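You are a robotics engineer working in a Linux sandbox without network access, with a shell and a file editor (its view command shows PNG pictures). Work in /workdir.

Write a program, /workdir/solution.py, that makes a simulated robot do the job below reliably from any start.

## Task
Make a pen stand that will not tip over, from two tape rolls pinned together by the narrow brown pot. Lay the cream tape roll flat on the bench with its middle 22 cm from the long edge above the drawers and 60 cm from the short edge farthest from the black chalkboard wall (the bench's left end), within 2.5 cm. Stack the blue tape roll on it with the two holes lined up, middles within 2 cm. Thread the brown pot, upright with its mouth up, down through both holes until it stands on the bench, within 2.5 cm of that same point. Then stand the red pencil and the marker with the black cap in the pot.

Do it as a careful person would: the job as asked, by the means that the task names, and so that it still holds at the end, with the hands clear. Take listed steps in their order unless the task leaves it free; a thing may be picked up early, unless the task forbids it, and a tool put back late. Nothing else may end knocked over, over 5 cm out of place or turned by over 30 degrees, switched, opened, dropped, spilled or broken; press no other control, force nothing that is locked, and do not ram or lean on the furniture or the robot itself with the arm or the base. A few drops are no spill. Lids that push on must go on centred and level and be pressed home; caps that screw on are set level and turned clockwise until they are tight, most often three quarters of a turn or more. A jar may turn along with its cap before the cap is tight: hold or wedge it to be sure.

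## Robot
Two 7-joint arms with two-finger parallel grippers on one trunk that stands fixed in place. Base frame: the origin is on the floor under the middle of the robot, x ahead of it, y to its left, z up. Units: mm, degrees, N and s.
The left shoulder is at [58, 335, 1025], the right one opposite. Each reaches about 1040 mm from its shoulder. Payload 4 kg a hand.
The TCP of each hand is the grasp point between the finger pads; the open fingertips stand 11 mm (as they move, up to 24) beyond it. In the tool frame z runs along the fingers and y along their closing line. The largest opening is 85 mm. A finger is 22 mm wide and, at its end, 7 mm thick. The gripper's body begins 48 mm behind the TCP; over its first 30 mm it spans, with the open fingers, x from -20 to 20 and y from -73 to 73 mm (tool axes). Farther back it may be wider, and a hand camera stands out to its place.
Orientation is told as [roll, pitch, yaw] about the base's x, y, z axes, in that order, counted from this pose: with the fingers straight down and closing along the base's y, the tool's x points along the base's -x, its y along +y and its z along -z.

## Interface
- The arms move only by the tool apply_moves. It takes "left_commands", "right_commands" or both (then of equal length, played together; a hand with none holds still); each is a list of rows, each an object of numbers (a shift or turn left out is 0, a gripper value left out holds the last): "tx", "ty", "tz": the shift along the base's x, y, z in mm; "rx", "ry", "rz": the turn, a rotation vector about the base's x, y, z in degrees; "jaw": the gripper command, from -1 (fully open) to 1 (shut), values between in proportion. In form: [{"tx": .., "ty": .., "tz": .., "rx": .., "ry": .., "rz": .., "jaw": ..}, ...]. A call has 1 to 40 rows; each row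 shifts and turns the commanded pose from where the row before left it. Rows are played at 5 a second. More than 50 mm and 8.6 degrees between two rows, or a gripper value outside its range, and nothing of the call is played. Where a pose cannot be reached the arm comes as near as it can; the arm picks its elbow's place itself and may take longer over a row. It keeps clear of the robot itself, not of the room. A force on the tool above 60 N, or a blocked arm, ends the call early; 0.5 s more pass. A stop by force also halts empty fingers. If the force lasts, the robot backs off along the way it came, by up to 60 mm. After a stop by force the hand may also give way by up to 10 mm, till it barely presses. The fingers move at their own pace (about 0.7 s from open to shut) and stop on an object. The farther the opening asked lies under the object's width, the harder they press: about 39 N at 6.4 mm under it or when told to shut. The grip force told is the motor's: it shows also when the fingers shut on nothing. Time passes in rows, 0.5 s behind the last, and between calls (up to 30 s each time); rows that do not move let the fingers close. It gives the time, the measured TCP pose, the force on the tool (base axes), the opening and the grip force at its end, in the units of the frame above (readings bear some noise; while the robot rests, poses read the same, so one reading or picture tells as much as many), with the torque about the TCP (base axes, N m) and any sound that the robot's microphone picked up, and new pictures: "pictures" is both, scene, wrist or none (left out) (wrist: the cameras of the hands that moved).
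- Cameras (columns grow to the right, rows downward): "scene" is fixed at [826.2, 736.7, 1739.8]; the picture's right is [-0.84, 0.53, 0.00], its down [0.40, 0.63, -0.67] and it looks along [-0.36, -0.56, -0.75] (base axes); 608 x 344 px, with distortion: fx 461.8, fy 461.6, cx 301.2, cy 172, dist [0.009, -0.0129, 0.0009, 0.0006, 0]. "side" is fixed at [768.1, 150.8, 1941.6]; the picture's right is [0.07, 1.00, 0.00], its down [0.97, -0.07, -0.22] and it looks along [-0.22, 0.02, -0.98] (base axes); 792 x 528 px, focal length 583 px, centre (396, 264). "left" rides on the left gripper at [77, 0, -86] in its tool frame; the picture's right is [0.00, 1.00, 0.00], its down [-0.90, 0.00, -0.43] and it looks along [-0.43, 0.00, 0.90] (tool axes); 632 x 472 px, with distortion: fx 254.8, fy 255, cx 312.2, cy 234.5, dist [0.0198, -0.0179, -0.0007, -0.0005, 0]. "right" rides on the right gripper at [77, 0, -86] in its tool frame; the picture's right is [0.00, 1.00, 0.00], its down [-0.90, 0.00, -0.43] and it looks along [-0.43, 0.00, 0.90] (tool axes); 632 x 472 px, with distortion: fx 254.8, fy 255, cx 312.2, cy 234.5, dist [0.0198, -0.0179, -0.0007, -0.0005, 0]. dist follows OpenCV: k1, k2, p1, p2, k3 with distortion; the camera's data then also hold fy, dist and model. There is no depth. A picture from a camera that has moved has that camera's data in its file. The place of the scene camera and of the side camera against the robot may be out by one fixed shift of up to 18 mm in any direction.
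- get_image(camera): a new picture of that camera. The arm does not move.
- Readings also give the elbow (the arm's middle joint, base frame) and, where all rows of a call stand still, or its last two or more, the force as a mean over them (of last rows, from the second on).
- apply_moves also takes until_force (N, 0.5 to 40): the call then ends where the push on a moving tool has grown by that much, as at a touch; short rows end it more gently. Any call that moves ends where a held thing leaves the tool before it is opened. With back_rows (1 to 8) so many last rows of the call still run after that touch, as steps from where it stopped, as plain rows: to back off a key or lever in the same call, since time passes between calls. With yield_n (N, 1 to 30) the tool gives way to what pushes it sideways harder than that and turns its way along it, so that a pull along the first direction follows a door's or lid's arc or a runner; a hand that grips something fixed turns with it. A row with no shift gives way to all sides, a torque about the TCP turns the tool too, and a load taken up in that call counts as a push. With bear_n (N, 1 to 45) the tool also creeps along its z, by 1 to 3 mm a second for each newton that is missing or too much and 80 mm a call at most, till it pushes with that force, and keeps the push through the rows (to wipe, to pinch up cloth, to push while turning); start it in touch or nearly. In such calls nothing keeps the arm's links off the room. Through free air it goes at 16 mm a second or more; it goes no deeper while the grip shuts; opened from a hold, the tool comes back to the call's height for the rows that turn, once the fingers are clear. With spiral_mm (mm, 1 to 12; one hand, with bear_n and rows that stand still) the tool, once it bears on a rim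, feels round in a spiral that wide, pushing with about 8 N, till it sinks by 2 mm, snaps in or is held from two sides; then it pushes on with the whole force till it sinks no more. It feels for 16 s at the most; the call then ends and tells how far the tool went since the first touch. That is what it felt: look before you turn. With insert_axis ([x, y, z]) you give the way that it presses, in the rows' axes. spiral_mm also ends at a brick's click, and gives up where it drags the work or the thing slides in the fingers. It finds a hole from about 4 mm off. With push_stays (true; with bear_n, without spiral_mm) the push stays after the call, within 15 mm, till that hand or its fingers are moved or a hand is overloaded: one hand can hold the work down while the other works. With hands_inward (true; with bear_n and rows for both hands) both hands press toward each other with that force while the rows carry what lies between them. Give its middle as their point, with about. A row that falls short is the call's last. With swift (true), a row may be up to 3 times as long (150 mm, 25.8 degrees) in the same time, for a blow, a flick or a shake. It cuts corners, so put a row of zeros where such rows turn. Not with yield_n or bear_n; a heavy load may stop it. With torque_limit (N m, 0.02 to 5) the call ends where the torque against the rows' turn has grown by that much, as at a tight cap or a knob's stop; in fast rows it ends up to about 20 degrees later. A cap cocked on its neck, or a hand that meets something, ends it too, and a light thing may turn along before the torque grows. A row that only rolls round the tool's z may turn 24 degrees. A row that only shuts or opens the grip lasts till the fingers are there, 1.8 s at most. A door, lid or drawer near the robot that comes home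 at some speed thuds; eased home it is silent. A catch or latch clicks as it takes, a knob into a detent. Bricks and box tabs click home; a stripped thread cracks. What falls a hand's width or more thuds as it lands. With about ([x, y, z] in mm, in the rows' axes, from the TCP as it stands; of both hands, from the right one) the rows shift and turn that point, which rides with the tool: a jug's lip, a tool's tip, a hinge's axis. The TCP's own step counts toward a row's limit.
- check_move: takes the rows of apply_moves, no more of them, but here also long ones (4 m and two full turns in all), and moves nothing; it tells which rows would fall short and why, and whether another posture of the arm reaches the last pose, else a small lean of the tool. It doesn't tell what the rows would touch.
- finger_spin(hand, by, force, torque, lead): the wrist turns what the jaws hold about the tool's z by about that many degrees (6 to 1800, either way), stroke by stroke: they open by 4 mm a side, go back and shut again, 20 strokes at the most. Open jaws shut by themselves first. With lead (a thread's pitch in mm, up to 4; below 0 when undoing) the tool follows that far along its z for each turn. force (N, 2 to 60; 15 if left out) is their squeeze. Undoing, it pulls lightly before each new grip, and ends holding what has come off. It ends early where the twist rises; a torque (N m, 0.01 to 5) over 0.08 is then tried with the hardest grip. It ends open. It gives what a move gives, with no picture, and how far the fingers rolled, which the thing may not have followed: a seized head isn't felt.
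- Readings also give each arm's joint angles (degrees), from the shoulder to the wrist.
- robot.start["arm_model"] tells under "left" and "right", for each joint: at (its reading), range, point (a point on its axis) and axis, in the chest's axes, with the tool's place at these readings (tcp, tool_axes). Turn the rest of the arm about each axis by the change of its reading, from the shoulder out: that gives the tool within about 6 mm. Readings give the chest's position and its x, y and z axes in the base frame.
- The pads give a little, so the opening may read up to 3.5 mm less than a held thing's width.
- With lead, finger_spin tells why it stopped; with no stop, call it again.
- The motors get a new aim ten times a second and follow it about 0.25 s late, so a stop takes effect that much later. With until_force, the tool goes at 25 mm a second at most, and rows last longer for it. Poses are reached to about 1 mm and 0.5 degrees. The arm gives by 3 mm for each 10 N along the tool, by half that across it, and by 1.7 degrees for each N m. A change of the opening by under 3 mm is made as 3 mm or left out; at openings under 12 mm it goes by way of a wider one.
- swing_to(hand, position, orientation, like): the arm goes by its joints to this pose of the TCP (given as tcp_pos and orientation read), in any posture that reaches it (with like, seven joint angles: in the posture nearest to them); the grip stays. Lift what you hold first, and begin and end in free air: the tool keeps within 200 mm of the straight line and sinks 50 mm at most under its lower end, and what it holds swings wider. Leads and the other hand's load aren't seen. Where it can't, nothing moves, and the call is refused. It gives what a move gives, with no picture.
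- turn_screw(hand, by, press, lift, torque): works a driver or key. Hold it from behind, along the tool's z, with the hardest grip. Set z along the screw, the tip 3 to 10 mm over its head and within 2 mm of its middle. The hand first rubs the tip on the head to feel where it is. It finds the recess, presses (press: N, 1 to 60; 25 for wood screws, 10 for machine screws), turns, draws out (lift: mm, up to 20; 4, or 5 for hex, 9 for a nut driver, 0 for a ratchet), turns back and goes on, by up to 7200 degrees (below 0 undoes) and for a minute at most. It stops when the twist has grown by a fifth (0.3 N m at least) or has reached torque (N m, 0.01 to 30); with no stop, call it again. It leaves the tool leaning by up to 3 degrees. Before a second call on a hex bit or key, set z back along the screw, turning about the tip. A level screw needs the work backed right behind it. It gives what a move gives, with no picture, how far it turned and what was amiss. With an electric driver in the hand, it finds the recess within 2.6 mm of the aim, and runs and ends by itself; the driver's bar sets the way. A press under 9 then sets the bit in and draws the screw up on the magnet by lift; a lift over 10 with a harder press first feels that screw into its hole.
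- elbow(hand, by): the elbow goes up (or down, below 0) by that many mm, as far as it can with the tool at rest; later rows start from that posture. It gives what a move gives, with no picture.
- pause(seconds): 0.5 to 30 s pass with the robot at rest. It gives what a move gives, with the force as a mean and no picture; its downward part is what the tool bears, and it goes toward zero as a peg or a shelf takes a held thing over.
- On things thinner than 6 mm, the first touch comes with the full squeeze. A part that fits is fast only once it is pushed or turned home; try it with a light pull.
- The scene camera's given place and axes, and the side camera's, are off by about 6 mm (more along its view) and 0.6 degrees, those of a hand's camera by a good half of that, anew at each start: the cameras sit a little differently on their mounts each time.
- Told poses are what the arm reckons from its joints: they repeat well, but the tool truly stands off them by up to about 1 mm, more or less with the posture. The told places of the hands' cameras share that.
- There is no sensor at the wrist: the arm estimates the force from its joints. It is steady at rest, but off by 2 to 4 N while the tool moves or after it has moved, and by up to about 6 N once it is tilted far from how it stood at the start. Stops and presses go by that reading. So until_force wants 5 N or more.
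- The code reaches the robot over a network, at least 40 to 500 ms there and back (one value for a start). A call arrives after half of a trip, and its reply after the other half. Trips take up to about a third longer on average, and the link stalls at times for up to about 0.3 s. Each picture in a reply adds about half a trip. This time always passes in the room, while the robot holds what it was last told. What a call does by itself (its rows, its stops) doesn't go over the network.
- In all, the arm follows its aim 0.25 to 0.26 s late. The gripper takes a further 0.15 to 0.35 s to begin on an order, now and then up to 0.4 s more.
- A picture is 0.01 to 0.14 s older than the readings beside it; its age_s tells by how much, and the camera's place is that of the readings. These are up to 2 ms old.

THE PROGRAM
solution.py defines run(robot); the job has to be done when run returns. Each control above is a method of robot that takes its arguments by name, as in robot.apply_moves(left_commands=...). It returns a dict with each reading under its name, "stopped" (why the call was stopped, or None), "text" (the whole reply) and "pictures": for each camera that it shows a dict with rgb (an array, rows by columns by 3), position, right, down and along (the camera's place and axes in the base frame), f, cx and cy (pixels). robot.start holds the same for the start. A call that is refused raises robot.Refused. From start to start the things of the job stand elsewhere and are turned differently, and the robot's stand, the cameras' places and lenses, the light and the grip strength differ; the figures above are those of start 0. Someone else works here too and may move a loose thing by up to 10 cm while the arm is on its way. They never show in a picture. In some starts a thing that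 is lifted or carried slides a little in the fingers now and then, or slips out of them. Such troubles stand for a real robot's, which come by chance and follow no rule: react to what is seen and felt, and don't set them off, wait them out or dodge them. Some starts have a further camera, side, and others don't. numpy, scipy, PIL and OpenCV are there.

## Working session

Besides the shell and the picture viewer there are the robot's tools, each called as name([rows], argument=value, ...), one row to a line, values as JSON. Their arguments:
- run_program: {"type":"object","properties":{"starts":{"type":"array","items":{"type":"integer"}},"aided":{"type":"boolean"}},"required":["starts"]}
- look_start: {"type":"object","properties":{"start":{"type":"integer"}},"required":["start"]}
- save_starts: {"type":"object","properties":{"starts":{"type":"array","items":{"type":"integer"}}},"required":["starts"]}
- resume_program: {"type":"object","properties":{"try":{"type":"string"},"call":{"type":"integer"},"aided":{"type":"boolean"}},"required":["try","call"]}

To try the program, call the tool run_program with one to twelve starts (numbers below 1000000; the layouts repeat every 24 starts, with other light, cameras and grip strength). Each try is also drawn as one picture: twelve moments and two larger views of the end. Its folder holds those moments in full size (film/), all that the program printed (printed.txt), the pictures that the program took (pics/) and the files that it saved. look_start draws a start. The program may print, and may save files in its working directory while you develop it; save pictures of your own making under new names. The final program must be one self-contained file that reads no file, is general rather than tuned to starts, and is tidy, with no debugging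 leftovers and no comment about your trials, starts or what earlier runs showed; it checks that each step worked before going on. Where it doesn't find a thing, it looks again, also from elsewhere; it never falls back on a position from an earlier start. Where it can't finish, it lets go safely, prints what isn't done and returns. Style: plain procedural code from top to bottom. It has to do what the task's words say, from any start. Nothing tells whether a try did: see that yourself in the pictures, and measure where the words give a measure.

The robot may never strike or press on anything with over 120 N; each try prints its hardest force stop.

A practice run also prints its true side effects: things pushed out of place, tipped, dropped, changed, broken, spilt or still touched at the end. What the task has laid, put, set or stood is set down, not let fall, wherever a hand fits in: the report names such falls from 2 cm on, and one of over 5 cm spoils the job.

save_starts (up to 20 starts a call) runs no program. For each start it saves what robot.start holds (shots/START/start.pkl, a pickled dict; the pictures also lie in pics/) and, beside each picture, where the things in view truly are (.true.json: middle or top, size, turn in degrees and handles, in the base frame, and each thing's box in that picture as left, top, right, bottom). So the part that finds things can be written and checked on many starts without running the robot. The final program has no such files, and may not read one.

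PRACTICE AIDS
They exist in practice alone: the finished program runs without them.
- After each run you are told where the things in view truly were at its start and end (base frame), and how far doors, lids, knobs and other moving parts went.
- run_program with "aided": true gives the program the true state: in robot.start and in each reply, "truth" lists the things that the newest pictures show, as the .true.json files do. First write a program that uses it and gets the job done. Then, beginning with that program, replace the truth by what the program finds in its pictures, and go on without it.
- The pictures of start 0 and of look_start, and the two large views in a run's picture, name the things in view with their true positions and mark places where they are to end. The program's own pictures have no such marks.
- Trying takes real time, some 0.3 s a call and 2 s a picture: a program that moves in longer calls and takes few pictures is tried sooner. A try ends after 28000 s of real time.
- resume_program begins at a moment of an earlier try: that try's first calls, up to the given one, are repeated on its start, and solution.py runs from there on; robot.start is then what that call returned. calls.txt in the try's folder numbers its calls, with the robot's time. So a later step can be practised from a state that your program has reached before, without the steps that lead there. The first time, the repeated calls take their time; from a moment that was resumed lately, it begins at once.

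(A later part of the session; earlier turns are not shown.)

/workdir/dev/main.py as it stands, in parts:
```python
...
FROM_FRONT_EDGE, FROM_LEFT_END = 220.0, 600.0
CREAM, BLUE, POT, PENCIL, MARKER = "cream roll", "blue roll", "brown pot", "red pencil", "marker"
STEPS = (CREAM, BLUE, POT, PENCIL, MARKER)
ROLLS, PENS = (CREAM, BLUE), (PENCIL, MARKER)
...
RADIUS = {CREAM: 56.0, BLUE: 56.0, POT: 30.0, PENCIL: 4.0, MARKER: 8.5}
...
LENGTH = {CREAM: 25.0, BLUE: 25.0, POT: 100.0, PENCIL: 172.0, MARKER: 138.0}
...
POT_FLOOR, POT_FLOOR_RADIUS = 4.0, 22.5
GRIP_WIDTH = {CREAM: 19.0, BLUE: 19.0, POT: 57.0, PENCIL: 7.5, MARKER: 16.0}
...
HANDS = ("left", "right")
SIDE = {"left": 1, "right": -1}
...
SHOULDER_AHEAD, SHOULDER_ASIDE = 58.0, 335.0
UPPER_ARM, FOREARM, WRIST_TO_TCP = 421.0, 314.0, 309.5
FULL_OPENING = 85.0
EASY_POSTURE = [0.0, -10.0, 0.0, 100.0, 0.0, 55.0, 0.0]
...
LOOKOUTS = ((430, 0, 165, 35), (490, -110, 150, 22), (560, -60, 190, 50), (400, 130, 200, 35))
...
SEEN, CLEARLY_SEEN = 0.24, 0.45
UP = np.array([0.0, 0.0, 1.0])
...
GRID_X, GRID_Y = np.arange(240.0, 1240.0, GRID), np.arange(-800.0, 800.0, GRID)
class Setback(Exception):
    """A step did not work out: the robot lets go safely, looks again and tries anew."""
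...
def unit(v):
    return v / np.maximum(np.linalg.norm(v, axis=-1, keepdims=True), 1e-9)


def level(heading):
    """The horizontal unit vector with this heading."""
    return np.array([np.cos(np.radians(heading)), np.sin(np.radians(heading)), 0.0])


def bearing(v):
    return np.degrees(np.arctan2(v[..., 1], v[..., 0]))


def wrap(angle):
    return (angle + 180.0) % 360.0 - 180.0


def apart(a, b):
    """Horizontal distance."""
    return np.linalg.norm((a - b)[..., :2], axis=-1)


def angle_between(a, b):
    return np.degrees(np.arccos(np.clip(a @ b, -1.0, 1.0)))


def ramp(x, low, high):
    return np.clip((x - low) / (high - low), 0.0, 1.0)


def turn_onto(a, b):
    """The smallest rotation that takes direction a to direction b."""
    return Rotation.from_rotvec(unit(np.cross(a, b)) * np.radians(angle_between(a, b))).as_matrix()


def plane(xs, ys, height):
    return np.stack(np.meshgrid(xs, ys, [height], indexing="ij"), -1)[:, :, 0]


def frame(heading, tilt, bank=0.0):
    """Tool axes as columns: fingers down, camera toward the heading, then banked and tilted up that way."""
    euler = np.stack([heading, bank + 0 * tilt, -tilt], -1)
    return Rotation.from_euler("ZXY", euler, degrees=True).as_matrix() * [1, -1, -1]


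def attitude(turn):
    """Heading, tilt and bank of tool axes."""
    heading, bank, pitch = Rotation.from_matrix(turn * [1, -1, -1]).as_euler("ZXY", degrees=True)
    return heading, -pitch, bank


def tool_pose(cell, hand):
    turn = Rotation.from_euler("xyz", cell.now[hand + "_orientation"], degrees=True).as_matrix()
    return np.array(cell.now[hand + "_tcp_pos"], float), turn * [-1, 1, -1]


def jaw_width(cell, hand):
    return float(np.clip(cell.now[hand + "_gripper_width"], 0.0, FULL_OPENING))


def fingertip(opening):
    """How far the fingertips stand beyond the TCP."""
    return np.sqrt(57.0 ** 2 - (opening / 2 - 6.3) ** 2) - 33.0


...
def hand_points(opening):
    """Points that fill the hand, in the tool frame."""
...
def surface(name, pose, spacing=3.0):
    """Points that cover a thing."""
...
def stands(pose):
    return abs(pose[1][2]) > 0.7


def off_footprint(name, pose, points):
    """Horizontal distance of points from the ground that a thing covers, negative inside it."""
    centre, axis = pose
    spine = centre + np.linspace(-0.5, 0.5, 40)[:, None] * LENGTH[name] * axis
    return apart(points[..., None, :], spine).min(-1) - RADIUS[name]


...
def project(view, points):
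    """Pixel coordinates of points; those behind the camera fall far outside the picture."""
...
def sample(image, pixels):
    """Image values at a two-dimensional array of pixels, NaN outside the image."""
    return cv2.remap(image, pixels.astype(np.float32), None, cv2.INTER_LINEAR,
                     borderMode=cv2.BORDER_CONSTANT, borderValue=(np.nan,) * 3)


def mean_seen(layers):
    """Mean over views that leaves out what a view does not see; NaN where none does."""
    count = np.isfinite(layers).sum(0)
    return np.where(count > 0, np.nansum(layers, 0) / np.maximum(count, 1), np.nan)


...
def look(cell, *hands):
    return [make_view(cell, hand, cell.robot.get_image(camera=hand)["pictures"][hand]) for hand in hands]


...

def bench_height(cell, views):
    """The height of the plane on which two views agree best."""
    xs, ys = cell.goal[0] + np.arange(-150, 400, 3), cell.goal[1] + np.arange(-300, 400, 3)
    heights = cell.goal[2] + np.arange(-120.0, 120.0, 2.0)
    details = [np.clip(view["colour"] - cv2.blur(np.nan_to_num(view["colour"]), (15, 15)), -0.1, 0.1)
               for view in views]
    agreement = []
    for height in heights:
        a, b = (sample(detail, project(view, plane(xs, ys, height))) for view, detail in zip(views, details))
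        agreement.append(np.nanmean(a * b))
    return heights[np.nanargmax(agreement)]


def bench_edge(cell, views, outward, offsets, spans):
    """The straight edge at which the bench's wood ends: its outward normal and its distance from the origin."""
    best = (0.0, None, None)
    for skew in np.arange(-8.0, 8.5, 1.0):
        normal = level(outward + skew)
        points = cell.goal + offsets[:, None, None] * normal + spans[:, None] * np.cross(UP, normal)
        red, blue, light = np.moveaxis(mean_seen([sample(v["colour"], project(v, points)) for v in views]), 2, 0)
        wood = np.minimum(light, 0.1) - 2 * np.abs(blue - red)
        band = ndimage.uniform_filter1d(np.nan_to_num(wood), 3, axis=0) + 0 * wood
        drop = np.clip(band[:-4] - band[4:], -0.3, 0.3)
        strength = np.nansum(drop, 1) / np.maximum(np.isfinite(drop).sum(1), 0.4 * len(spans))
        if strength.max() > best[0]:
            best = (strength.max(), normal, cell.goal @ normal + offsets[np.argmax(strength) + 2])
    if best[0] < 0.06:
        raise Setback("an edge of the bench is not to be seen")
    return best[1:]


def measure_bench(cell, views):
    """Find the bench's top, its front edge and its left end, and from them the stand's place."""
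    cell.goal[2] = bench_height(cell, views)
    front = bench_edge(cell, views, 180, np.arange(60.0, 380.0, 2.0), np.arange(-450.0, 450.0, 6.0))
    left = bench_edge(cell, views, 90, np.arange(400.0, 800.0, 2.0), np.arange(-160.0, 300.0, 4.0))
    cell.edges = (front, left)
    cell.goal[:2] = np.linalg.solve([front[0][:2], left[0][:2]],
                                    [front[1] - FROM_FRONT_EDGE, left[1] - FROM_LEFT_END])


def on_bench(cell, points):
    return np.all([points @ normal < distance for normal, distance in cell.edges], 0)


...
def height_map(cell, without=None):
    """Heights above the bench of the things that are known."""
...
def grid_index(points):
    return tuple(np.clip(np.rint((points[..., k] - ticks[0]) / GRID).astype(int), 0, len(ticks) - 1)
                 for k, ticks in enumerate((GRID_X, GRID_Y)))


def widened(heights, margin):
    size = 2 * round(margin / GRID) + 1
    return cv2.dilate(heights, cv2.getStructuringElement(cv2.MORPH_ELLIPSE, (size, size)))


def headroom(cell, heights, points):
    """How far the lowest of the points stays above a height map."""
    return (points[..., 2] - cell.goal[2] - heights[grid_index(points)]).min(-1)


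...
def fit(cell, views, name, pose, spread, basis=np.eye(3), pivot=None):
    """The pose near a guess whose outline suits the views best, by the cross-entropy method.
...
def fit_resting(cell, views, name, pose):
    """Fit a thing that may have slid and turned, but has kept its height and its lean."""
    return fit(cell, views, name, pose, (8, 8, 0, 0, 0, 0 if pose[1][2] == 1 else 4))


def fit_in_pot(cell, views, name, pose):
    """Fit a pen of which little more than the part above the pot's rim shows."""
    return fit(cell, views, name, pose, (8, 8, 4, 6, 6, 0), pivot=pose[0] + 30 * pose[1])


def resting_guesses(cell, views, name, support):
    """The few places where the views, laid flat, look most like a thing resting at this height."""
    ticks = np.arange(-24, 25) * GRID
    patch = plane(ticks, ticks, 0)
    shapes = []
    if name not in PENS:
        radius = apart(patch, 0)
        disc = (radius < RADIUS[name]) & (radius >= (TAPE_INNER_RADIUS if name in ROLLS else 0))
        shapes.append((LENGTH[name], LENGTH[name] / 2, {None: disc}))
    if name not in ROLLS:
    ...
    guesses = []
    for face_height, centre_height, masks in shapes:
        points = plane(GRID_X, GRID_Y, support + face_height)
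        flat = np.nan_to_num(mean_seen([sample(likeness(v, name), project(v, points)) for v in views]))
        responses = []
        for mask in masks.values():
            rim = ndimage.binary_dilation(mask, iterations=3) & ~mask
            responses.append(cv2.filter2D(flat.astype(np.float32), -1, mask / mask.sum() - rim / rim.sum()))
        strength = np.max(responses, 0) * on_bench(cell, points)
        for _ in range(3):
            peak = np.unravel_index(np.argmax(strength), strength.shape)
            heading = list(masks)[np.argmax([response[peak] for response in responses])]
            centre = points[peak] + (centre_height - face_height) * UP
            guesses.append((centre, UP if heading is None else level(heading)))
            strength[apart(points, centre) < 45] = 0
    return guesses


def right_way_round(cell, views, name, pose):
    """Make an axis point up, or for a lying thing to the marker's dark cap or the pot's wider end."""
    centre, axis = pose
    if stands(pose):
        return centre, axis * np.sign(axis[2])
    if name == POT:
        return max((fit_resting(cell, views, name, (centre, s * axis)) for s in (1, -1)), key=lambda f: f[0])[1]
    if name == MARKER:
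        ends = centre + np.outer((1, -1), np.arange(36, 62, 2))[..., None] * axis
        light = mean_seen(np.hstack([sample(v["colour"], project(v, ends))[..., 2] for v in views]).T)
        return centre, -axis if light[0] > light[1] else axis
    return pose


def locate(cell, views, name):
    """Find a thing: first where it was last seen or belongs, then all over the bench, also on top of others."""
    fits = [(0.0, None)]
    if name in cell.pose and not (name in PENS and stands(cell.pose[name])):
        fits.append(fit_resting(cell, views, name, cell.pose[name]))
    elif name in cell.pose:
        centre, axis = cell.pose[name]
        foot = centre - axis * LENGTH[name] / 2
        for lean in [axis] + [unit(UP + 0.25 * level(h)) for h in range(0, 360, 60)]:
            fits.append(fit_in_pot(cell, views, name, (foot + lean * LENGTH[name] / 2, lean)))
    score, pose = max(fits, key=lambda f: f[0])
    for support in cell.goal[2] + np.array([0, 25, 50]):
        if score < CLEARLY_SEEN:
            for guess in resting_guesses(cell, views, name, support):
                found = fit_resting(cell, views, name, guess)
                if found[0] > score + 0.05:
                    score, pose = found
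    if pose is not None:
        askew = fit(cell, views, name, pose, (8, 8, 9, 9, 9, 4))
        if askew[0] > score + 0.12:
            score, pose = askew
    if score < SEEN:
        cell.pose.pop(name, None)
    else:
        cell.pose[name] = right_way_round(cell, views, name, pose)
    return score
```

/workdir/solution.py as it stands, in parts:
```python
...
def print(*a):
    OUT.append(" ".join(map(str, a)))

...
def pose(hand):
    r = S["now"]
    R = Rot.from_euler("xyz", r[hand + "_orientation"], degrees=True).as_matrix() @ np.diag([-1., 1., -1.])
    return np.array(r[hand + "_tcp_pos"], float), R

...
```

View /workdir/dev/m1.png

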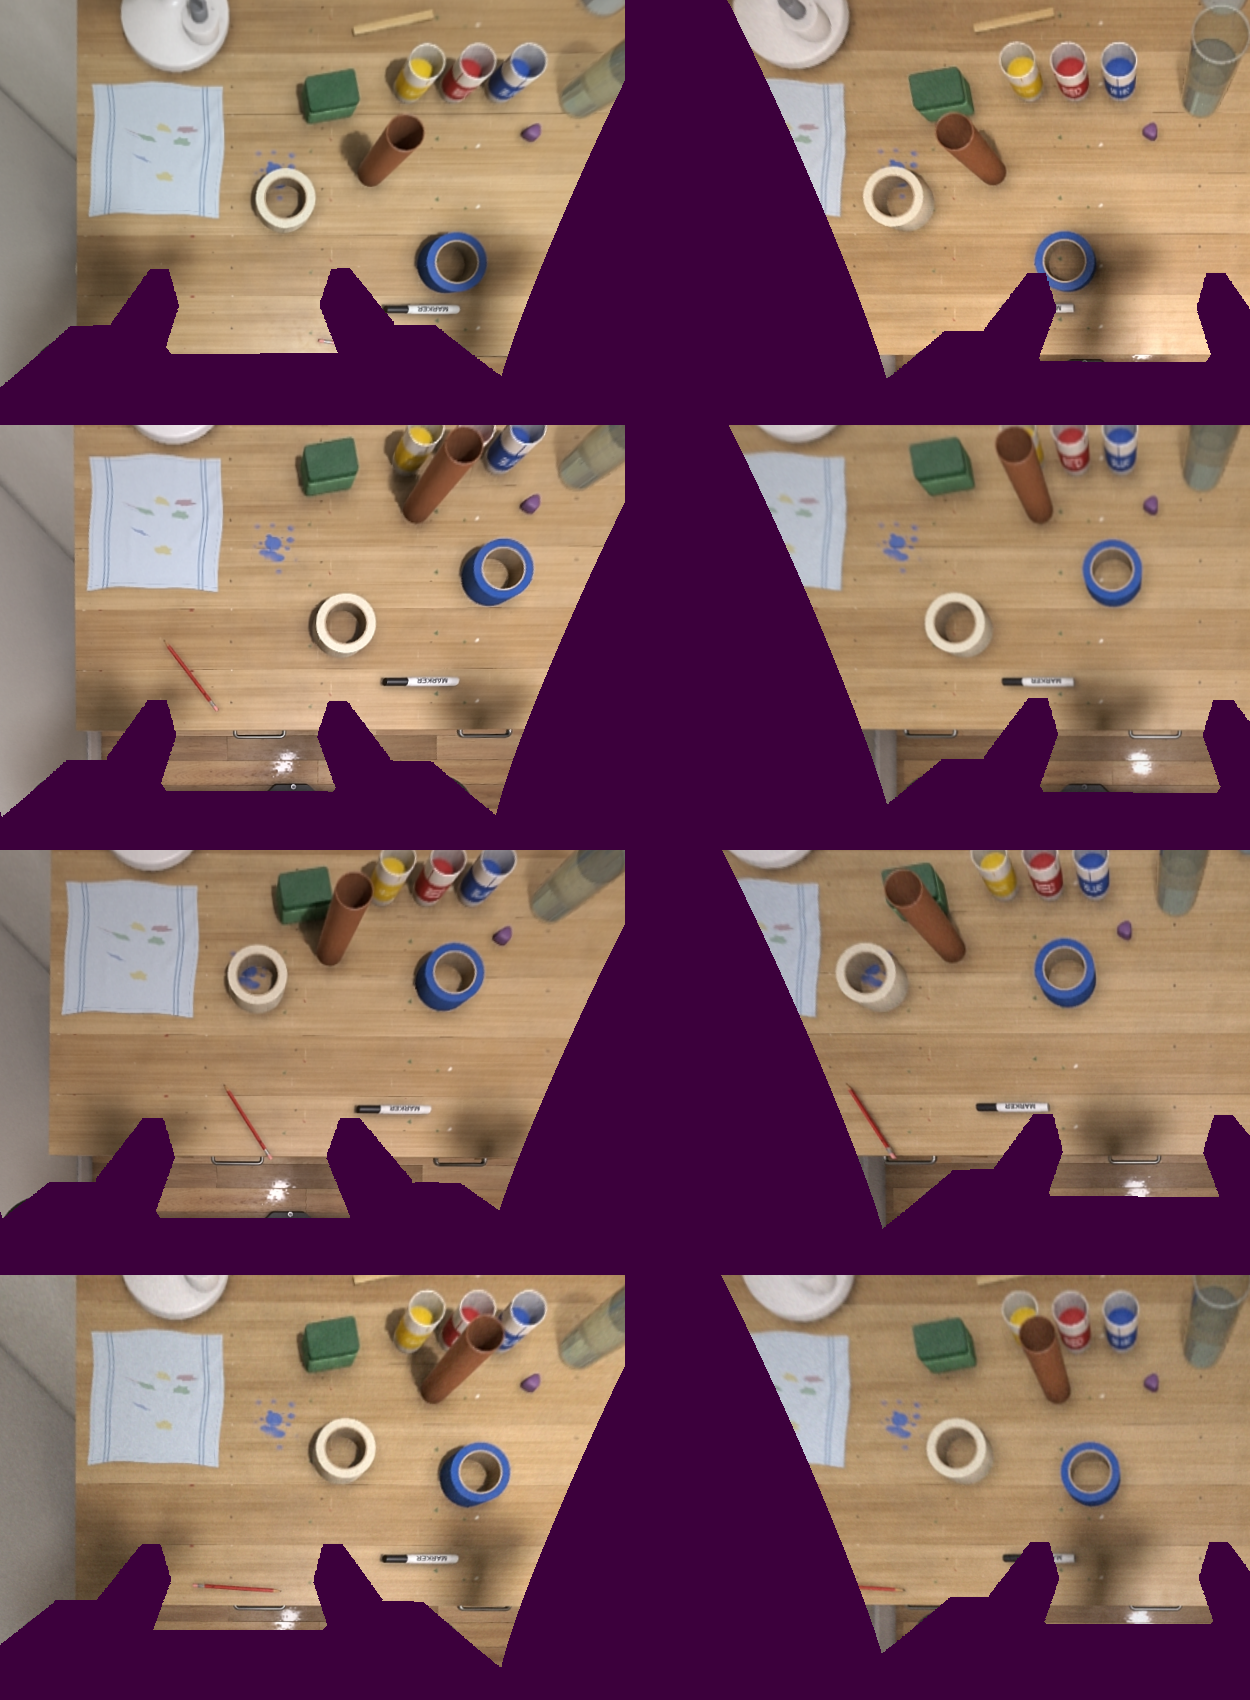

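```bash
cd /workdir; cat >> dev/main.py <<'E'


# ---------------------------------------------------------------- moving the arms

def radial(cell, hand, point):
    """The heading from a shoulder to a point."""
    return bearing(point - cell.shoulder[hand])


def jaw(opening):
    return float(1 - 2 * opening / FULL_OPENING)


def play(cell, hand, rows, **options):
    """Play rows with one hand and check its load; tells whether the rows ended early."""
    for first in range(0, len(rows), 40):
        cell.now = cell.robot.apply_moves(**{hand + "_commands": rows[first:first + 40]}, **options)
        if cell.load and abs(jaw_width(cell, cell.load.hand) - GRIP_WIDTH[cell.load.name]) > 5.5:
            name, cell.load = cell.load.name, None
            raise Setback(f"the {name} is not between the fingers")
        if cell.now["stopped"]:
            return True
    return False


def set_jaws(cell, hand, opening):
    play(cell, hand, [{"jaw": jaw(opening)}])


def follow(cell, hand, path, step, opening=None, **options):
    """Lead a hand through waypoints (x, y, z, heading, tilt, bank), of which the first is its present pose."""
    change = np.diff(path, axis=0)
    effort = np.maximum(np.linalg.norm(change[:, :3], axis=1) / step, np.linalg.norm(change[:, 3:], axis=1) / 6.5)
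    marks = np.concatenate([[0], np.cumsum(effort + 1e-6)])
    ticks = np.linspace(0, marks[-1], int(marks[-1]) + 2)
    stops = np.column_stack([np.interp(ticks, marks, column) for column in path.T])
    turns = frame(*stops[:, 3:].T)
    spins = np.degrees(Rotation.from_matrix(turns[1:] @ turns[:-1].transpose(0, 2, 1)).as_rotvec())
    rows = [dict(zip(("tx", "ty", "tz", "rx", "ry", "rz"), row))
            for row in np.hstack([np.diff(stops[:, :3], axis=0), spins]).tolist()]
    if opening is not None:
        rows[len(rows) * 2 // 3]["jaw"] = jaw(opening)
    return play(cell, hand, rows, **options)


def slide(cell, hand, position, turn=None, step=20.0, **options):
    """Move a hand along a straight line; tells whether it was stopped on the way."""
    start, start_turn = tool_pose(cell, hand)
    before = np.array(attitude(start_turn))
    after = before if turn is None else before + wrap(attitude(turn) - before)
    return follow(cell, hand, np.array([[*start, *before], [*position, *after]]), step, **options)


def miss(cell, hand, position, turn):
    """How far a hand is off a pose, counting a degree like 2 mm."""
    at, axes = tool_pose(cell, hand)
    return np.linalg.norm(at - position) + 2 * np.degrees(Rotation.from_matrix(axes @ turn.T).magnitude())


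def travel(cell, hand, position, turn, opening=None):
    """Move a hand and its load to a pose, rising as much as the things on the way call for."""
    start, start_turn = tool_pose(cell, hand)
    before, after = np.array(attitude(start_turn)), np.array(attitude(turn))
    share = np.linspace(0, 1, 61)[:, None]
    positions = start + share * (position - start)
    radials = radial(cell, hand, positions)

    # Headings count from the arm's plane, so that the wrist never winds through its end stop
    wound = -SIDE[hand] * cell.now[hand + "_joint angles"][6]
    wound = wound if abs(wound) > 100 else 0.0
    before[0], after[0] = wound + wrap(before[0] - radials[0] - wound), wrap(after[0] - radials[-1])
    # The hand swings out of that plane only while it points down, where the wrist is well bent
    early, late = ramp(share, 0, 0.6), ramp(share, 0.4, 1)
    timing = np.hstack([early, late, early] if after[1] > before[1] else [late, early, late])
    attitudes = before + timing * (after - before) + radials[:, None] * [1, 0, 0]

    load = cell.load if cell.load and cell.load.hand == hand else None
    points = hand_points(max(jaw_width(cell, hand), opening or 0))
    if load:
        points = np.vstack([points, surface(load.name, load.pose, 6.0)])
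    heights = widened(np.maximum(height_map(cell, load and load.name), np.minimum(cell.clutter, 45)), 16)
    swept = positions[:, None] + points @ frame(*attitudes.T).transpose(0, 2, 1)
    needed = np.maximum(0, 15 - headroom(cell, heights, swept))
    lift = (needed - 400 * np.abs(share - share.T)).max(1)
    path = np.hstack([positions, attitudes])
    path = np.vstack([path[0], path + lift[:, None] * [0, 0, 1, 0, 0, 0], path[-1]])

    if follow(cell, hand, path, 25.0 if load else 40.0, opening):
        raise Setback(f"the {hand} arm was stopped on its way")
    if 3 < miss(cell, hand, position, turn) < 40:
        slide(cell, hand, position, turn)
    if miss(cell, hand, position, turn) > 12:
        raise Setback(f"the {hand} hand did not get where it should")


def go_to_lookout(cell, hand, lookout):
    ahead, outward, up, tilt = lookout
    position = cell.shoulder[hand] + [ahead, SIDE[hand] * outward, up]
    turn = frame(radial(cell, hand, position), tilt)
    if miss(cell, hand, position, turn) > 6 or jaw_width(cell, hand) < 80:
        travel(cell, hand, position, turn, FULL_OPENING)
    if np.abs(np.array(cell.now[hand + "_joint angles"])[[2, 4]]).max() > 75:
        cell.now = cell.robot.swing_to(hand=hand, position=cell.now[hand + "_tcp_pos"],
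                                       orientation=cell.now[hand + "_orientation"], like=EASY_POSTURE)


def look_from(cell, lookout):
    """Views of the bench from both hands; the hand that is farther from its place goes first."""
    for hand in sorted(HANDS, key=lambda h: tool_pose(cell, h)[0][2]):
        go_to_lookout(cell, hand, lookout)
    return look(cell, *HANDS)


def new_cell(robot):
    """All that the robot knows; the stand's place begins as a point in front of it, till the bench is measured."""
    chest = np.array(robot.start["chest position"], float)
    return SimpleNamespace(
        robot=robot, now=robot.start, random=np.random.default_rng(0), mount={}, pose={}, load=None, setbacks=0,
        shoulder={hand: chest + [SHOULDER_AHEAD, SIDE[hand] * SHOULDER_ASIDE, 0] for hand in HANDS},
        goal=chest + [660, 0, -180], edges=(), clutter=np.zeros((len(GRID_X), len(GRID_Y))))
E
cat > dev/wrap.py <<'E'


# ---- development wrapper (not part of the final program)
import pickle as _pickle, traceback as _traceback
_LOG = []
class _Spy:
    def __init__(self, robot):
        self._r = robot; self.start = robot.start; self.Refused = robot.Refused
        self._now = robot.start
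        _LOG.append(("start", robot.start))
    def __getattr__(self, name):
        def call(**kw):
            r = getattr(self._r, name)(**kw)
            if "left_tcp_pos" in r: self._now = r
            else: r["readings"] = {k: v for k, v in self._now.items() if k not in ("pictures", "truth")}
            stack = [f.name for f in _traceback.extract_stack()[:-1]]
            stack = stack[stack.index("_run") + 1:] if "_run" in stack else stack[-4:]
            r["args"] = kw; r["call"] = name
            _LOG.append(("/".join(stack), r))
            return r
        return call
_inner = run
def _run(robot): _inner(robot)
def run(robot):
    try: _run(_Spy(robot))
    finally: _pickle.dump(_LOG, open("log.pkl", "wb"))
E
cat > dev/collect.py <<'E'


def run(robot):
    cell = new_cell(robot)
    for k, lookout in enumerate(LOOKOUTS + LOOKOUTS[:1]):
        if k < 4: look_from(cell, lookout)
        else:
            for h in HANDS: go_to_lookout(cell, h, lookout)
        print(cell.now["left_joint angles"], cell.now["right_joint angles"])
    p = cell.now["left_tcp_pos"]
    print(robot.check_move(left_commands=[{"tx": 700}]))
    r = robot.apply_moves(left_commands=[{"tx": 45}] * 12); print(r["left_tcp_pos"], r["text"][-400:])
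    r = robot.apply_moves(left_commands=[{"tx": -45}] * 12); print(p, r["left_tcp_pos"], r["left_orientation"], r["stopped"])
E
cat dev/main.py dev/collect.py dev/wrap.py > solution.py; python3 -c "import solution"
```

```text
(no output)
```

run_program(starts=[17], aided=true)

```text
start 17: the program ran to its end; ended at 42 s after 21 calls; force stops 0; side effects: none; picture: runs/007_start17/film.png
truly, at the start (base frame, mm): masking tape middle [704.0, 71.0, 862.0], turned 75.0 degrees; packing bench top [862.0, -320.0, 850.0], turned -90.0 degrees; masking tape middle [666.0, -215.0, 862.0], turned -76.0 degrees; brush pot middle [790.0, -122.0, 900.0], turned 61.0 degrees; pencil middle [504.0, 191.0, 854.0], turned -87.0 degrees; brush pot top [790.0, -122.0, 854.0], turned 61.0 degrees; marker middle [532.0, -86.0, 858.0], turned -90.0 degrees; marker cap middle [532.0, -32.0, 858.0], turned -90.0 degrees
truly, at the end (base frame, mm): masking tape middle [704.0, 71.0, 862.0], turned 75.0 degrees; packing bench top [862.0, -320.0, 850.0], turned -90.0 degrees; masking tape middle [666.0, -215.0, 862.0], turned -76.0 degrees; brush pot middle [790.0, -122.0, 900.0], turned 61.0 degrees; pencil middle [504.0, 191.0, 854.0], turned -87.0 degrees; brush pot top [790.0, -122.0, 854.0], turned 61.0 degrees; marker middle [532.0, -86.0, 858.0], turned -90.0 degrees
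truly, parts that move: desk fan speed dial turns from 0 (shut) to 120 (open) degrees: 0 at the start, 0 to 0 on the way, 0 at the end
ion: [0.0, 34.9, -179.9]\nright_force: [2.6, 0.3, -0.6]\nright_ft_torque: [-0.16, 0.43, 0.01]\nright_gripper_width: 85.2\nright_finger_force: 0.0\nright_joint angles: [-48.3, -10.2, -36.4, 97.0, -14.3, 57.2, 14.6]\nright_elbow: [3.1, -276.0, 1438.0]\nright joints allow a turn about the tool's z of: [230.0, -170.0]\nchest position: [0.0, -0.0, 1024.7]\nchest axes: [[1.0, 0.0, 0.0], [0.0, 1.0, 0.0], [0.0, 0.0, 1.0]]", 'time': 34.2, 'left_tcp_pos': [487.8, 335.0, 1189.5], 'left_orientation': [0.1, 35.2, -179.6], 'left_force': [-1.2, 0.4, 2.7], 'left_ft_torque': [-0.09, -0.15, -0.05], 'left_gripper_width': 85.2, 'left_finger_force': 0.0, 'left_joint angles': [1.4, -8.9, 2.1, 98.5, 0.0, 55.2, 0.4], 'left_elbow': [-4.9, 337.1, 1441.0], 'right_tcp_pos': [488.8, -336.0, 1190.4], 'right_orientation': [0.0, 34.9, -179.9], 'right_force': [2.6, 0.3, -0.6], 'right_ft_torque': [-0.16, 0.43, 0.01], 'right_gripper_width': 85.2, 'right_finger_force': 0.0, 'right_joint angles': [-48.3, -10.2, -36.4, 97.0, -14.3, 57.2, 14.6], 'right_elbow': [3.1, -276.0, 1438.0], "right joints allow a turn about the tool's z of": [230.0, -170.0], 'chest position': [0.0, -0.0, 1024.7], 'chest axes': [[1.0, 0.0, 0.0], [0.0, 1.0, 0.0], [0.0, 0.0, 1.0]], 'args': {'right_commands': [{'tx': 7.599995606068603, 'ty': 32.59998115234674, 'tz': -8.724994955651027, 'rx': 0.011323749832086586, 'ry': 0.04012760290343183, 'rz': 4.5676124155911975}, {'tx': 7.6000043939313855, 'ty': 32.6000188476533, 'tz': -8.72500504434879, 'rx': -0.005287748916649754, 'ry': 0.043549170905352805, 'rz': 4.567406678937916}, {'tx': 7.600004393931442, 'ty': 32.600018847653246, 'tz': -8.725005044349018, 'rx': -0.031936147343515325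, 'ry': 0.020516598850105427, 'rz': 4.507037868394976, 'jaw': -1.0}, {'tx': 7.599995606068546, 'ty': 32.599981152346686, 'tz': -8.724994955651027, 'rx': -0.03407278684466596, 'ry': 0.001309114424962247, 'rz': 4.400570717758565}]}, 'call': 'apply_moves'}, 'args': {'left_commands': [{'tx': 700}]}, 'call': 'check_move'}
[846.7, 334.7, 1188.9] .0, 34.9, -179.9]
right_force: [2.9, 0.9, -1.1]
right_ft_torque: [-0.34, 0.3, -0.12]
right_gripper_width: 85.2
right_finger_force: 0.0
right_joint angles: [-48.3, -10.2, -36.4, 97.0, -14.3, 57.2, 14.6]
right_elbow: [3.1, -276.0, 1438.0]
left joints allow a turn about the tool's z of: [170.0, -170.0]
chest position: [0.0, -0.0, 1024.7]
chest axes: [[1.0, 0.0, 0.0], [0.0, 1.0, 0.0], [0.0, 0.0, 1.0]]
[487.8, 335.0, 1189.5] [305.9, 335.2, 1188.6] [0.2, 35.8, -179.6] None
```

```bash
cd /workdir; cut -c1-420 runs/007_start17/printed.txt | head -7; cat runs/007_start17/calls.txt | cut -c1-150; python3 - <<'E'
import pickle
L=pickle.load(open('runs/007_start17/log.pkl','rb'))
for h in ('left','right'):
    for j in L[0][1]['arm_model'][h]['joints'] if 'joints' in L[0][1]['arm_model'][h] else L[0][1]['arm_model'][h].items(): print(h,j)
E
```

```text
[2.9, -8.8, 3.4, 98.5, 0.2, 55.2, 0.7] [-43.9, -9.7, -33.4, 97.1, -12.4, 57.0, 12.8]
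[10.0, 9.8, -2.2, 76.0, 0.3, 72.6, 0.2] [-23.9, 14.2, -47.9, 75.3, 14.2, 73.3, -10.2]
[5.2, 1.4, 0.0, 94.5, -1.7, 34.0, 2.0] [-37.7, 3.9, -45.5, 93.3, 4.9, 34.1, -2.7]
[-6.0, -9.8, 10.5, 92.5, 2.7, 62.2, -1.2] [-55.5, -10.3, -27.0, 91.9, -11.4, 62.9, 11.4]
[1.4, -8.9, 2.1, 98.5, 0.0, 55.2, 0.4] [-48.3, -10.2, -36.4, 97.0, -14.3, 57.2, 14.6]
{'stopped': None, 'text': 'left hand would fall short: row 1 (row 1: joint 4 at its end (1 is at the shoulder); short by 342.0 mm and 0.0 degrees; no clear posture reaches the last pose from here)', 'left hand would fall short': 'row 1 (row 1: joint 4 at its end (1 is at the shoulder); short by 342.0 mm and 0.0 degrees; no clear posture reaches the last pose from here)', 'truth': [{'name': 'masking tape', 'centre': [
[846.7, 334.7, 1188.9] .0, 34.9, -179.9]
1 6.9 s apply_moves
2 13.7 s apply_moves
3 13.9 s get_image
4 14.3 s get_image
5 16.7 s apply_moves
6 18.9 s apply_moves
7 19.1 s get_image
8 19.3 s get_image
9 22.0 s apply_moves
10 24.6 s apply_moves
11 24.8 s get_image
12 25.0 s get_image
13 27.1 s apply_moves
14 29.9 s apply_moves
15 30.1 s get_image
16 30.3 s get_image
17 32.0 s apply_moves
18 34.2 s apply_moves
19 34.4 s check_move
20 38.2 s apply_moves
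21 42.3 s apply_moves
left ('at', [8.4, 19.98, -31.12, 71.2, 10.11, 91.41, 142.32])
left ('range', [[-175.0, 175.0], [-126.0, 126.0], [-175.0, 175.0], [2.0, 145.0], [-175.0, 175.0], [-117.0, 117.0], [-175.0, 175.0]])
left ('point', [[60.0, 330.0, -128.4], [60.8, 335.3, 0.0], [132.8, 331.1, 197.7], [200.1, 315.7, 396.6], [361.1, 183.3, 403.1], [444.8, 118.4, 405.8], [444.7, 118.0, 238.3]])
left ('axis', [[0.0, 0.0, -1.0], [0.146, 0.9893, 0.0], [0.3381, -0.0499, 0.9398], [0.6055, 0.776, -0.1766], [0.791, -0.6113, 0.0258], [0.6115, 0.7912, -0.0012], [0.0002, -0.0017, -1.0]])
left ('slides', [False, False, False, False, False, False, False])
left ('tcp', [444.8, 117.8, 96.3])
left ('tool_axes', [[-1.0, 0.0002, -0.0002], [0.0002, 1.0, -0.0017], [0.0002, -0.0017, -1.0]])
right ('at', [-44.84, 21.93, -87.13, 84.32, 21.97, 94.2, 139.59])
right ('range', [[-175.0, 175.0], [-126.0, 126.0], [-175.0, 175.0], [2.0, 145.0], [-175.0, 175.0], [-117.0, 117.0], [-175.0, 175.0]])
right ('point', [[60.0, -330.0, -128.4], [56.2, -333.8, 0.0], [107.4, -393.7, 195.2], [159.2, -444.8, 392.7], [313.6, -305.7, 410.3], [394.0, -237.2, 418.1], [393.9, -237.0, 250.6]])
right ('axis', [[0.0, 0.0, 1.0], [0.7051, 0.7091, 0.0], [-0.2649, 0.2634, -0.9276], [-0.6216, 0.6888, 0.3731], [-0.7598, -0.646, -0.0732], [-0.6478, 0.7619, -0.0001], [-0.0001, 0.0001, 1.0]])
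right ('slides', [False, False, False, False, False, False, False])
right ('tcp', [393.9, -237.1, 108.6])
right ('tool_axes', [[-1.0, 0.0007, -0.0001], [0.0007, 1.0, -0.0001], [0.0001, -0.0001, -1.0]])
```

```bash
cd /workdir; python3 - <<'E'
s=open('dev/main.py').read()
a=s.index('def bench_height'); b=s.index('def on_bench')
s=s[:a]+'''def bench_edge(cell, views, outward, offsets, spans):
    """The first straight edge, going outward, at which the wood darkens or ends: its normal and its distance."""
    normals, strengths = [level(outward + skew) for skew in np.arange(-8.0, 8.5, 0.5)], []
    for normal in normals:
        points = cell.goal + offsets[:, None, None] * normal + spans[:, None] * np.cross(UP, normal)
        red, blue, light = np.moveaxis(mean_seen([sample(v["colour"], project(v, points)) for v in views]), 2, 0)
        wood = light - 2 * np.abs(blue - red)
        drop = np.sort(np.nan_to_num(np.minimum(wood[:-6], wood[1:-5]) - np.maximum(wood[5:-1], wood[6:])), axis=1)
        strengths.append(np.clip(drop[:, len(spans) // 3:len(spans) * 2 // 3], 0, 0.6).mean(1))
    profile = np.max(strengths, 0)
    cell.debug = profile
    if profile.max() < 0.06:
        raise Setback("an edge of the bench is not to be seen")
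    first = np.argmax(profile > 0.6 * profile.max())
    peak = first + np.argmax(profile[first:first + 8])
    normal = normals[np.argmax(np.array(strengths)[:, peak])]
    return normal, cell.goal @ normal + offsets[peak + 3]


def measure_edges(cell, views):
    """Find the bench's front edge and its left end, and from them the stand's place."""
    front = bench_edge(cell, views, 180, np.arange(60.0, 380.0, 2.0), np.arange(-450.0, 450.0, 6.0))
    left = bench_edge(cell, views, 90, np.arange(400.0, 800.0, 2.0), np.arange(-160.0, 300.0, 4.0))
    cell.edges = (front, left)
    cell.goal[:2] = np.linalg.solve([front[0][:2], left[0][:2]],
                                    [front[1] - FROM_FRONT_EDGE, left[1] - FROM_LEFT_END])


'''+s[b:]
s=s.replace('''        strength = np.max(responses, 0) * on_bench(cell, points)
''','''        strength = np.max(responses, 0) * allowed
''').replace('''def resting_guesses(cell, views, name, support):
    """The few places where the views, laid flat, look most like a thing resting at this height."""''','''def resting_guesses(cell, views, name, support, allowed=True):
    """The few allowed places where the views, laid flat, look most like a thing resting at this height."""''')
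a=s.index('def locate'); b=s.index('# ---------------------------------------------------------------- moving')
s=s[:a]+'''def best_of(fits):
    return max(fits, key=lambda found: found[0], default=(0.0, None))


def locate(cell, views, name):
    """Find a thing: first where it was last seen, then all over the bench and on top of the other things."""
    known, score, pose = cell.pose.pop(name, None), 0.0, None
    if name in PENS and POT in cell.pose and (known is None or stands(known)):
        floor = cell.pose[POT][0] - (LENGTH[POT] / 2 - POT_FLOOR) * UP
        leans = [UP] + [unit(UP + 0.25 * level(heading)) for heading in range(0, 360, 60)]
        guesses = [(floor + lean * LENGTH[name] / 2, lean) for lean in leans] + ([known] if known else [])
        score, pose = best_of(fit_in_pot(cell, views, name, guess) for guess in guesses)
    elif known:
        score, pose = fit_resting(cell, views, name, known)

    others = height_map(cell)
    for support in (0, 25, 50):
        allowed = on_bench(cell, plane(GRID_X, GRID_Y, 0)) & (widened(others, 50) > support - 5)
        if allowed.any() and (score < CLEARLY_SEEN or support == 0 and known is None):
            guesses = resting_guesses(cell, views, name, cell.goal[2] + support, allowed)
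            found = best_of(fit_resting(cell, views, name, guess) for guess in guesses)
            if found[0] > score + 0.05:
                score, pose = found

    # Only what meets another thing can lie askew
    if pose and others[grid_index(surface(name, pose))].max() > 0:
        askew = fit(cell, views, name, pose, (8, 8, 9, 9, 9, 4))
        if askew[0] > score + 0.12 and surface(name, askew[1])[:, 2].min() > cell.goal[2] - 8:
            score, pose = askew
    if score > SEEN:
        cell.pose[name] = right_way_round(cell, views, name, pose)
    return score


def bench_height(cell, views):
    """The height of the bench, to within a few mm, from the blue roll that lies on it."""
    score, pose = best_of(fit(cell, views, BLUE, resting_guesses(cell, views, BLUE, height)[0], (8, 8, 14, 0, 0, 0))
                          for height in cell.goal[2] + np.arange(-90, 91, 30))
    if score < CLEARLY_SEEN:
        raise Setback(f"the {BLUE} is not to be seen")
    return pose[0][2] - LENGTH[BLUE] / 2


'''+s[b:]
s=s.replace('''return max((fit_resting(cell, views, name, (centre, s * axis)) for s in (1, -1)), key=lambda f: f[0])[1]''','''return best_of(fit_resting(cell, views, name, (centre, s * axis)) for s in (1, -1))[1]''')
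s=s.replace('''[[2, 4]]).max() > 75''','''[[2, 4]]).max() > 30''')
s=s.replace('''            name, cell.load = cell.load.name, None
''','''            name, cell.load = cell.load.name, None
            cell.pose.pop(name, None)
''')
a=s.index('def new_cell')
s=s[:a].rstrip()+'\n'
open('dev/main.py','w').write(s)
E
cat >> dev/main.py <<'E'


def feel_for_support(cell, hand, position, depth):
    """Lower a hand through a position till it bears; gives the height above that position, or None."""
    stopped = (slide(cell, hand, position + 8 * UP, step=10.0, until_force=8)
               or slide(cell, hand, position - depth * UP, step=2.5, until_force=6))
    return tool_pose(cell, hand)[0][2] - position[2] if stopped else None


def rise(cell, hand, height, opening=None):
    start, turn = tool_pose(cell, hand)
    follow(cell, hand, np.array([[*(start + h * UP), *attitude(turn)] for h in (0, height)]), 15.0, opening)


# ---------------------------------------------------------------- choosing how to hold a thing

def strain(cell, hand, position, turn):
    """What a tool pose costs the arm: nothing when it is at ease, infinitely much when it can't get there."""
    to_wrist = position - WRIST_TO_TCP * turn[:, 2] - cell.shoulder[hand]
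    stretch, along = np.linalg.norm(to_wrist), unit(to_wrist)
    if not 255 < stretch < 724 or turn[2, 2] > 0.2 or abs(turn[2, 1]) > 0.55:
        return np.inf
    cos = (stretch ** 2 + FOREARM ** 2 - UPPER_ARM ** 2) / (2 * stretch * FOREARM)
    forearm = cos * along - np.sqrt(1 - cos ** 2) * unit(UP - along[2] * along)
    heading, tilt, _ = attitude(turn)
    swing = abs(wrap(heading - radial(cell, hand, position)))
    if angle_between(forearm, turn[:, 2]) > 112 or swing > 150:
        return np.inf
    return 40 * ramp(stretch, 670, 724) + swing * (0.1 + 0.5 * ramp(tilt, 10, 40))


def obstacles(cell, without):
    """Height maps, each with the cost of reaching into it."""
    things = height_map(cell, without)
    return [(things, np.inf), (widened(things, 4), 60), (widened(things, 10), 25), (widened(things, 18), 10),
            (widened(cell.clutter, 4), 50)]


def crowding(cell, maps, points):
    return sum(cost for heights, cost in maps if headroom(cell, heights, points) < 0)


def grips(name):
    """Ways to hold a thing, each with a cost.

    A grip is the angle between the fingers and the thing's downward axis, the place of the TCP
    (toward the fingers' side of approach, across, along the axis), and the opening.
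    """
    if name in ROLLS:
        for angle, side in product((10, 20, 30, 40, 50), (1, -1)):
            sin, cos = np.sin(np.radians(angle)), np.cos(np.radians(angle))
            yield 0.4 * angle, angle, (-14 * sin, 47 * side, 24 * cos + 11 * sin - 8.5), 46.0
    elif name == POT:
        for angle in (30, 40, 50, 60, 70, 80, 110, 125, 140):
            along = 35 if angle < 90 else -20
            yield 0.2 * angle, angle, (-3, 0, along), FULL_OPENING
            yield 0.2 * angle + 30, angle, (-10, 0, along), 72.0
    else:
        opening, along = 2 * RADIUS[name] + 24, LENGTH[name] / 2 - (25 if name == PENCIL else 16)
        for angle in (90, 105, 120):
            sin, cos = np.sin(np.radians(angle)), np.cos(np.radians(angle))
            yield angle - 90, angle, (RADIUS[name] - 1.5 - fingertip(opening) * sin + 11 * cos, 0, along), opening


def choose_grasp(cell, name):
    """The least costly grasp; it is direct if the thing can be stood up in it."""
    centre, axis = cell.pose[name]
    upright = stands(cell.pose[name])
    maps, best = obstacles(cell, name), None
    spins = range(-140, 141, 20) if upright else (0, 14, -14, 27, -27) if name == POT else (0,)
    for hand, sign, (cost, angle, offset, opening) in product(HANDS, (1,) if upright else (1, -1), grips(name)):
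        direct = angle <= 90 and (sign == 1 or name == PENCIL)
        inward = level(radial(cell, hand, centre)) if upright else -UP
        across = unit(np.cross(sign * axis, inward))
        basis = np.column_stack([np.cross(across, sign * axis), across, sign * axis])
        points = hand_points(opening)
        for spin in spins:
            spun = basis @ Rotation.from_euler("z", spin, degrees=True).as_matrix()
            position, turn = centre + spun @ offset, spun @ frame(0.0, float(angle))
            back = unit(UP - turn[:, 2])
            total = (cost + (0 if direct else 200) - 0.08 * SIDE[hand] * (position[1] - cell.goal[1])
                     + cell.random.uniform(0, 8 * min(cell.setbacks, 4))
                     + max(strain(cell, hand, position + d * back, turn) for d in (0, APPROACH[0])))
            if total < (best.cost if best else np.inf):
                total += max(crowding(cell, maps, position + d * back + points @ turn.T) for d in (0, 25))
            if total < (best.cost if best else np.inf):
                held = (centre - position) @ turn, (sign if name == PENCIL else 1) * axis @ turn
                best = SimpleNamespace(name=name, hand=hand, position=position, turn=turn, back=back,
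                                       opening=opening, pose=held, direct=direct, cost=total)
    if not best:
        raise Setback(f"no hand can get at the {name}")
    return best


def choose_release(cell, centre, axis):
    """The least costly tool pose that puts the load at a centre, along an axis or, without one, lying any way."""
    load = cell.load
    turn = tool_pose(cell, load.hand)[1]
    held = turn @ load.pose[1]
    flat = level(attitude(turn)[0] if abs(held[2]) > 0.7 else bearing(held))
    turn = turn_onto(held, flat if axis is None else UP) @ turn
    maps, points, options = obstacles(cell, load.name), hand_points(load.opening), []
    for swing in range(-135, 136, 15):
        spin = radial(cell, load.hand, centre) + swing - attitude(turn)[0]
        spun = Rotation.from_euler("z", spin, degrees=True).as_matrix() @ turn
        spun = spun if axis is None else turn_onto(UP, axis) @ spun
        position = centre - spun @ load.pose[0]
        pressing = crowding(cell, maps, position + 3 * UP + points @ spun.T)
        options.append((strain(cell, load.hand, position, spun) + min(pressing, 300), position, spun))
    cost, position, spun = min(options, key=lambda option: option[0])
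    if cost >= 300 and not (load.name in PENS and axis is not None and cost < np.inf and spun[2, 2] < 0.15):
        raise Setback(f"the hand has no room to put the {load.name} down")
    return position, spun


# ---------------------------------------------------------------- the job

def in_place(cell, name):
    """Whether a thing and all that it rests on are seen where they belong."""
    below = STEPS[:min(STEPS.index(name), 3)]
    if name not in cell.pose or below and not in_place(cell, below[-1]):
        return False
    centre, axis = cell.pose[name]
    height = centre[2] - cell.goal[2]
    if name in PENS:
        if not stands(cell.pose[name]):
            return False
        at_rim = centre + axis * (LENGTH[POT] - height) / axis[2]
        foot = height - axis[2] * LENGTH[name] / 2
        return apart(at_rim, cell.pose[POT][0]) < RADIUS[POT] and foot < POT_FLOOR + 18
    rest = LENGTH[name] / 2 + (LENGTH[CREAM] if name == BLUE else 0)
    if angle_between(axis, UP) > 10 or abs(height - rest) > 10:
        return False
    if name == POT:
        return apart(centre, cell.goal) < 19 and all(apart(centre, cell.pose[roll][0]) < 18 for roll in ROLLS)
    pinned = POT in cell.pose and stands(cell.pose[POT]) and apart(centre, cell.pose[POT][0]) < 18
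    if name == BLUE:
        return apart(centre, cell.pose[CREAM][0]) < (16 if pinned else 9)
    covered = BLUE in cell.pose and apart(centre, cell.pose[BLUE][0]) < 16
    return apart(centre, cell.goal) < (18 if covered else 10)


def seat(cell, name):
    """The pose in which a thing belongs, given those that are already there."""
    if name not in PENS:
        under = [cell.pose[roll][0] for roll in STEPS[:STEPS.index(name)]] or [cell.goal]
        height = LENGTH[name] / 2 + (LENGTH[CREAM] if name == BLUE else 0)
        return np.array([*np.mean(under, 0)[:2], cell.goal[2] + height]), UP
    floor = np.array([*cell.pose[POT][0][:2], cell.goal[2] + POT_FLOOR])
    other = PENS[1 - PENS.index(name)]
    if in_place(cell, other):
        spots = plane(np.arange(-14, 15), np.arange(-14, 15), 0).reshape(-1, 3)
        room = np.minimum(off_footprint(other, cell.pose[other], floor + spots), POT_FLOOR_RADIUS + 2 - apart(spots, 0))
        foot, axis = floor + spots[np.argmax(room)], UP
    else:
        # The first pen leans away from the robot, which leaves the near half of the pot to the second
        foot, axis = floor + 6 * level(0), unit(UP + 0.09 * level(0))
    return foot + axis * LENGTH[name] / 2, axis


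def in_the_way(cell, name):
    """The topmost thing of a later step that lies on a thing or in its place, or None."""
    for other in reversed(STEPS[STEPS.index(name) + 1:]):
        if other in cell.pose and not in_place(cell, other):
            points = surface(other, cell.pose[other], 4.0)
            place = seat(cell, name)
            on_top = (off_footprint(name, cell.pose[name], points) < -3) & (points[:, 2] > cell.pose[name][0][2] + 3)
            in_seat = (off_footprint(name, place, points) < 6) & (points[:, 2] > place[0][2] - LENGTH[name] / 2 + 3)
            if on_top.any() or in_seat.any():
                return other
    return None


def pick_up(cell, name):
    """Close in on a thing in stages, making sure at each that it has stayed, and grip it."""
    grasp = choose_grasp(cell, name)
    hand = grasp.hand
    on_the_bench = name in PENS and cell.pose[name][0][2] < cell.goal[2] + RADIUS[name] + 2
    travel(cell, hand, grasp.position + APPROACH[0] * grasp.back, grasp.turn, grasp.opening)
    for distance, tolerance in zip((*APPROACH[1:], 0), (14, 5, 5)):
        before = cell.pose[name]
        score, pose = fit_resting(cell, look(cell, hand), name, before)
        shift = pose[0] - before[0]
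        if name in PENS and tolerance < 10:
            shift -= (shift @ before[1]) * before[1]
        if score < SEEN or np.linalg.norm(shift) > tolerance or angle_between(pose[1], before[1]) > 8:
            raise Setback(f"the {name} has moved")
        if distance == 0 and grasp.position[2] + 3 > tool_pose(cell, hand)[0][2]:
            break
        cell.pose[name] = before[0] + shift, pose[1]
        twist = turn_onto(before[1], pose[1])
        grasp.position, grasp.turn = before[0] + shift + twist @ (grasp.position - before[0]), twist @ grasp.turn
        if slide(cell, hand, grasp.position + distance * grasp.back, grasp.turn):
            raise Setback(f"the fingers met something near the {name}")
E
echo
```

```text
(no output)
```

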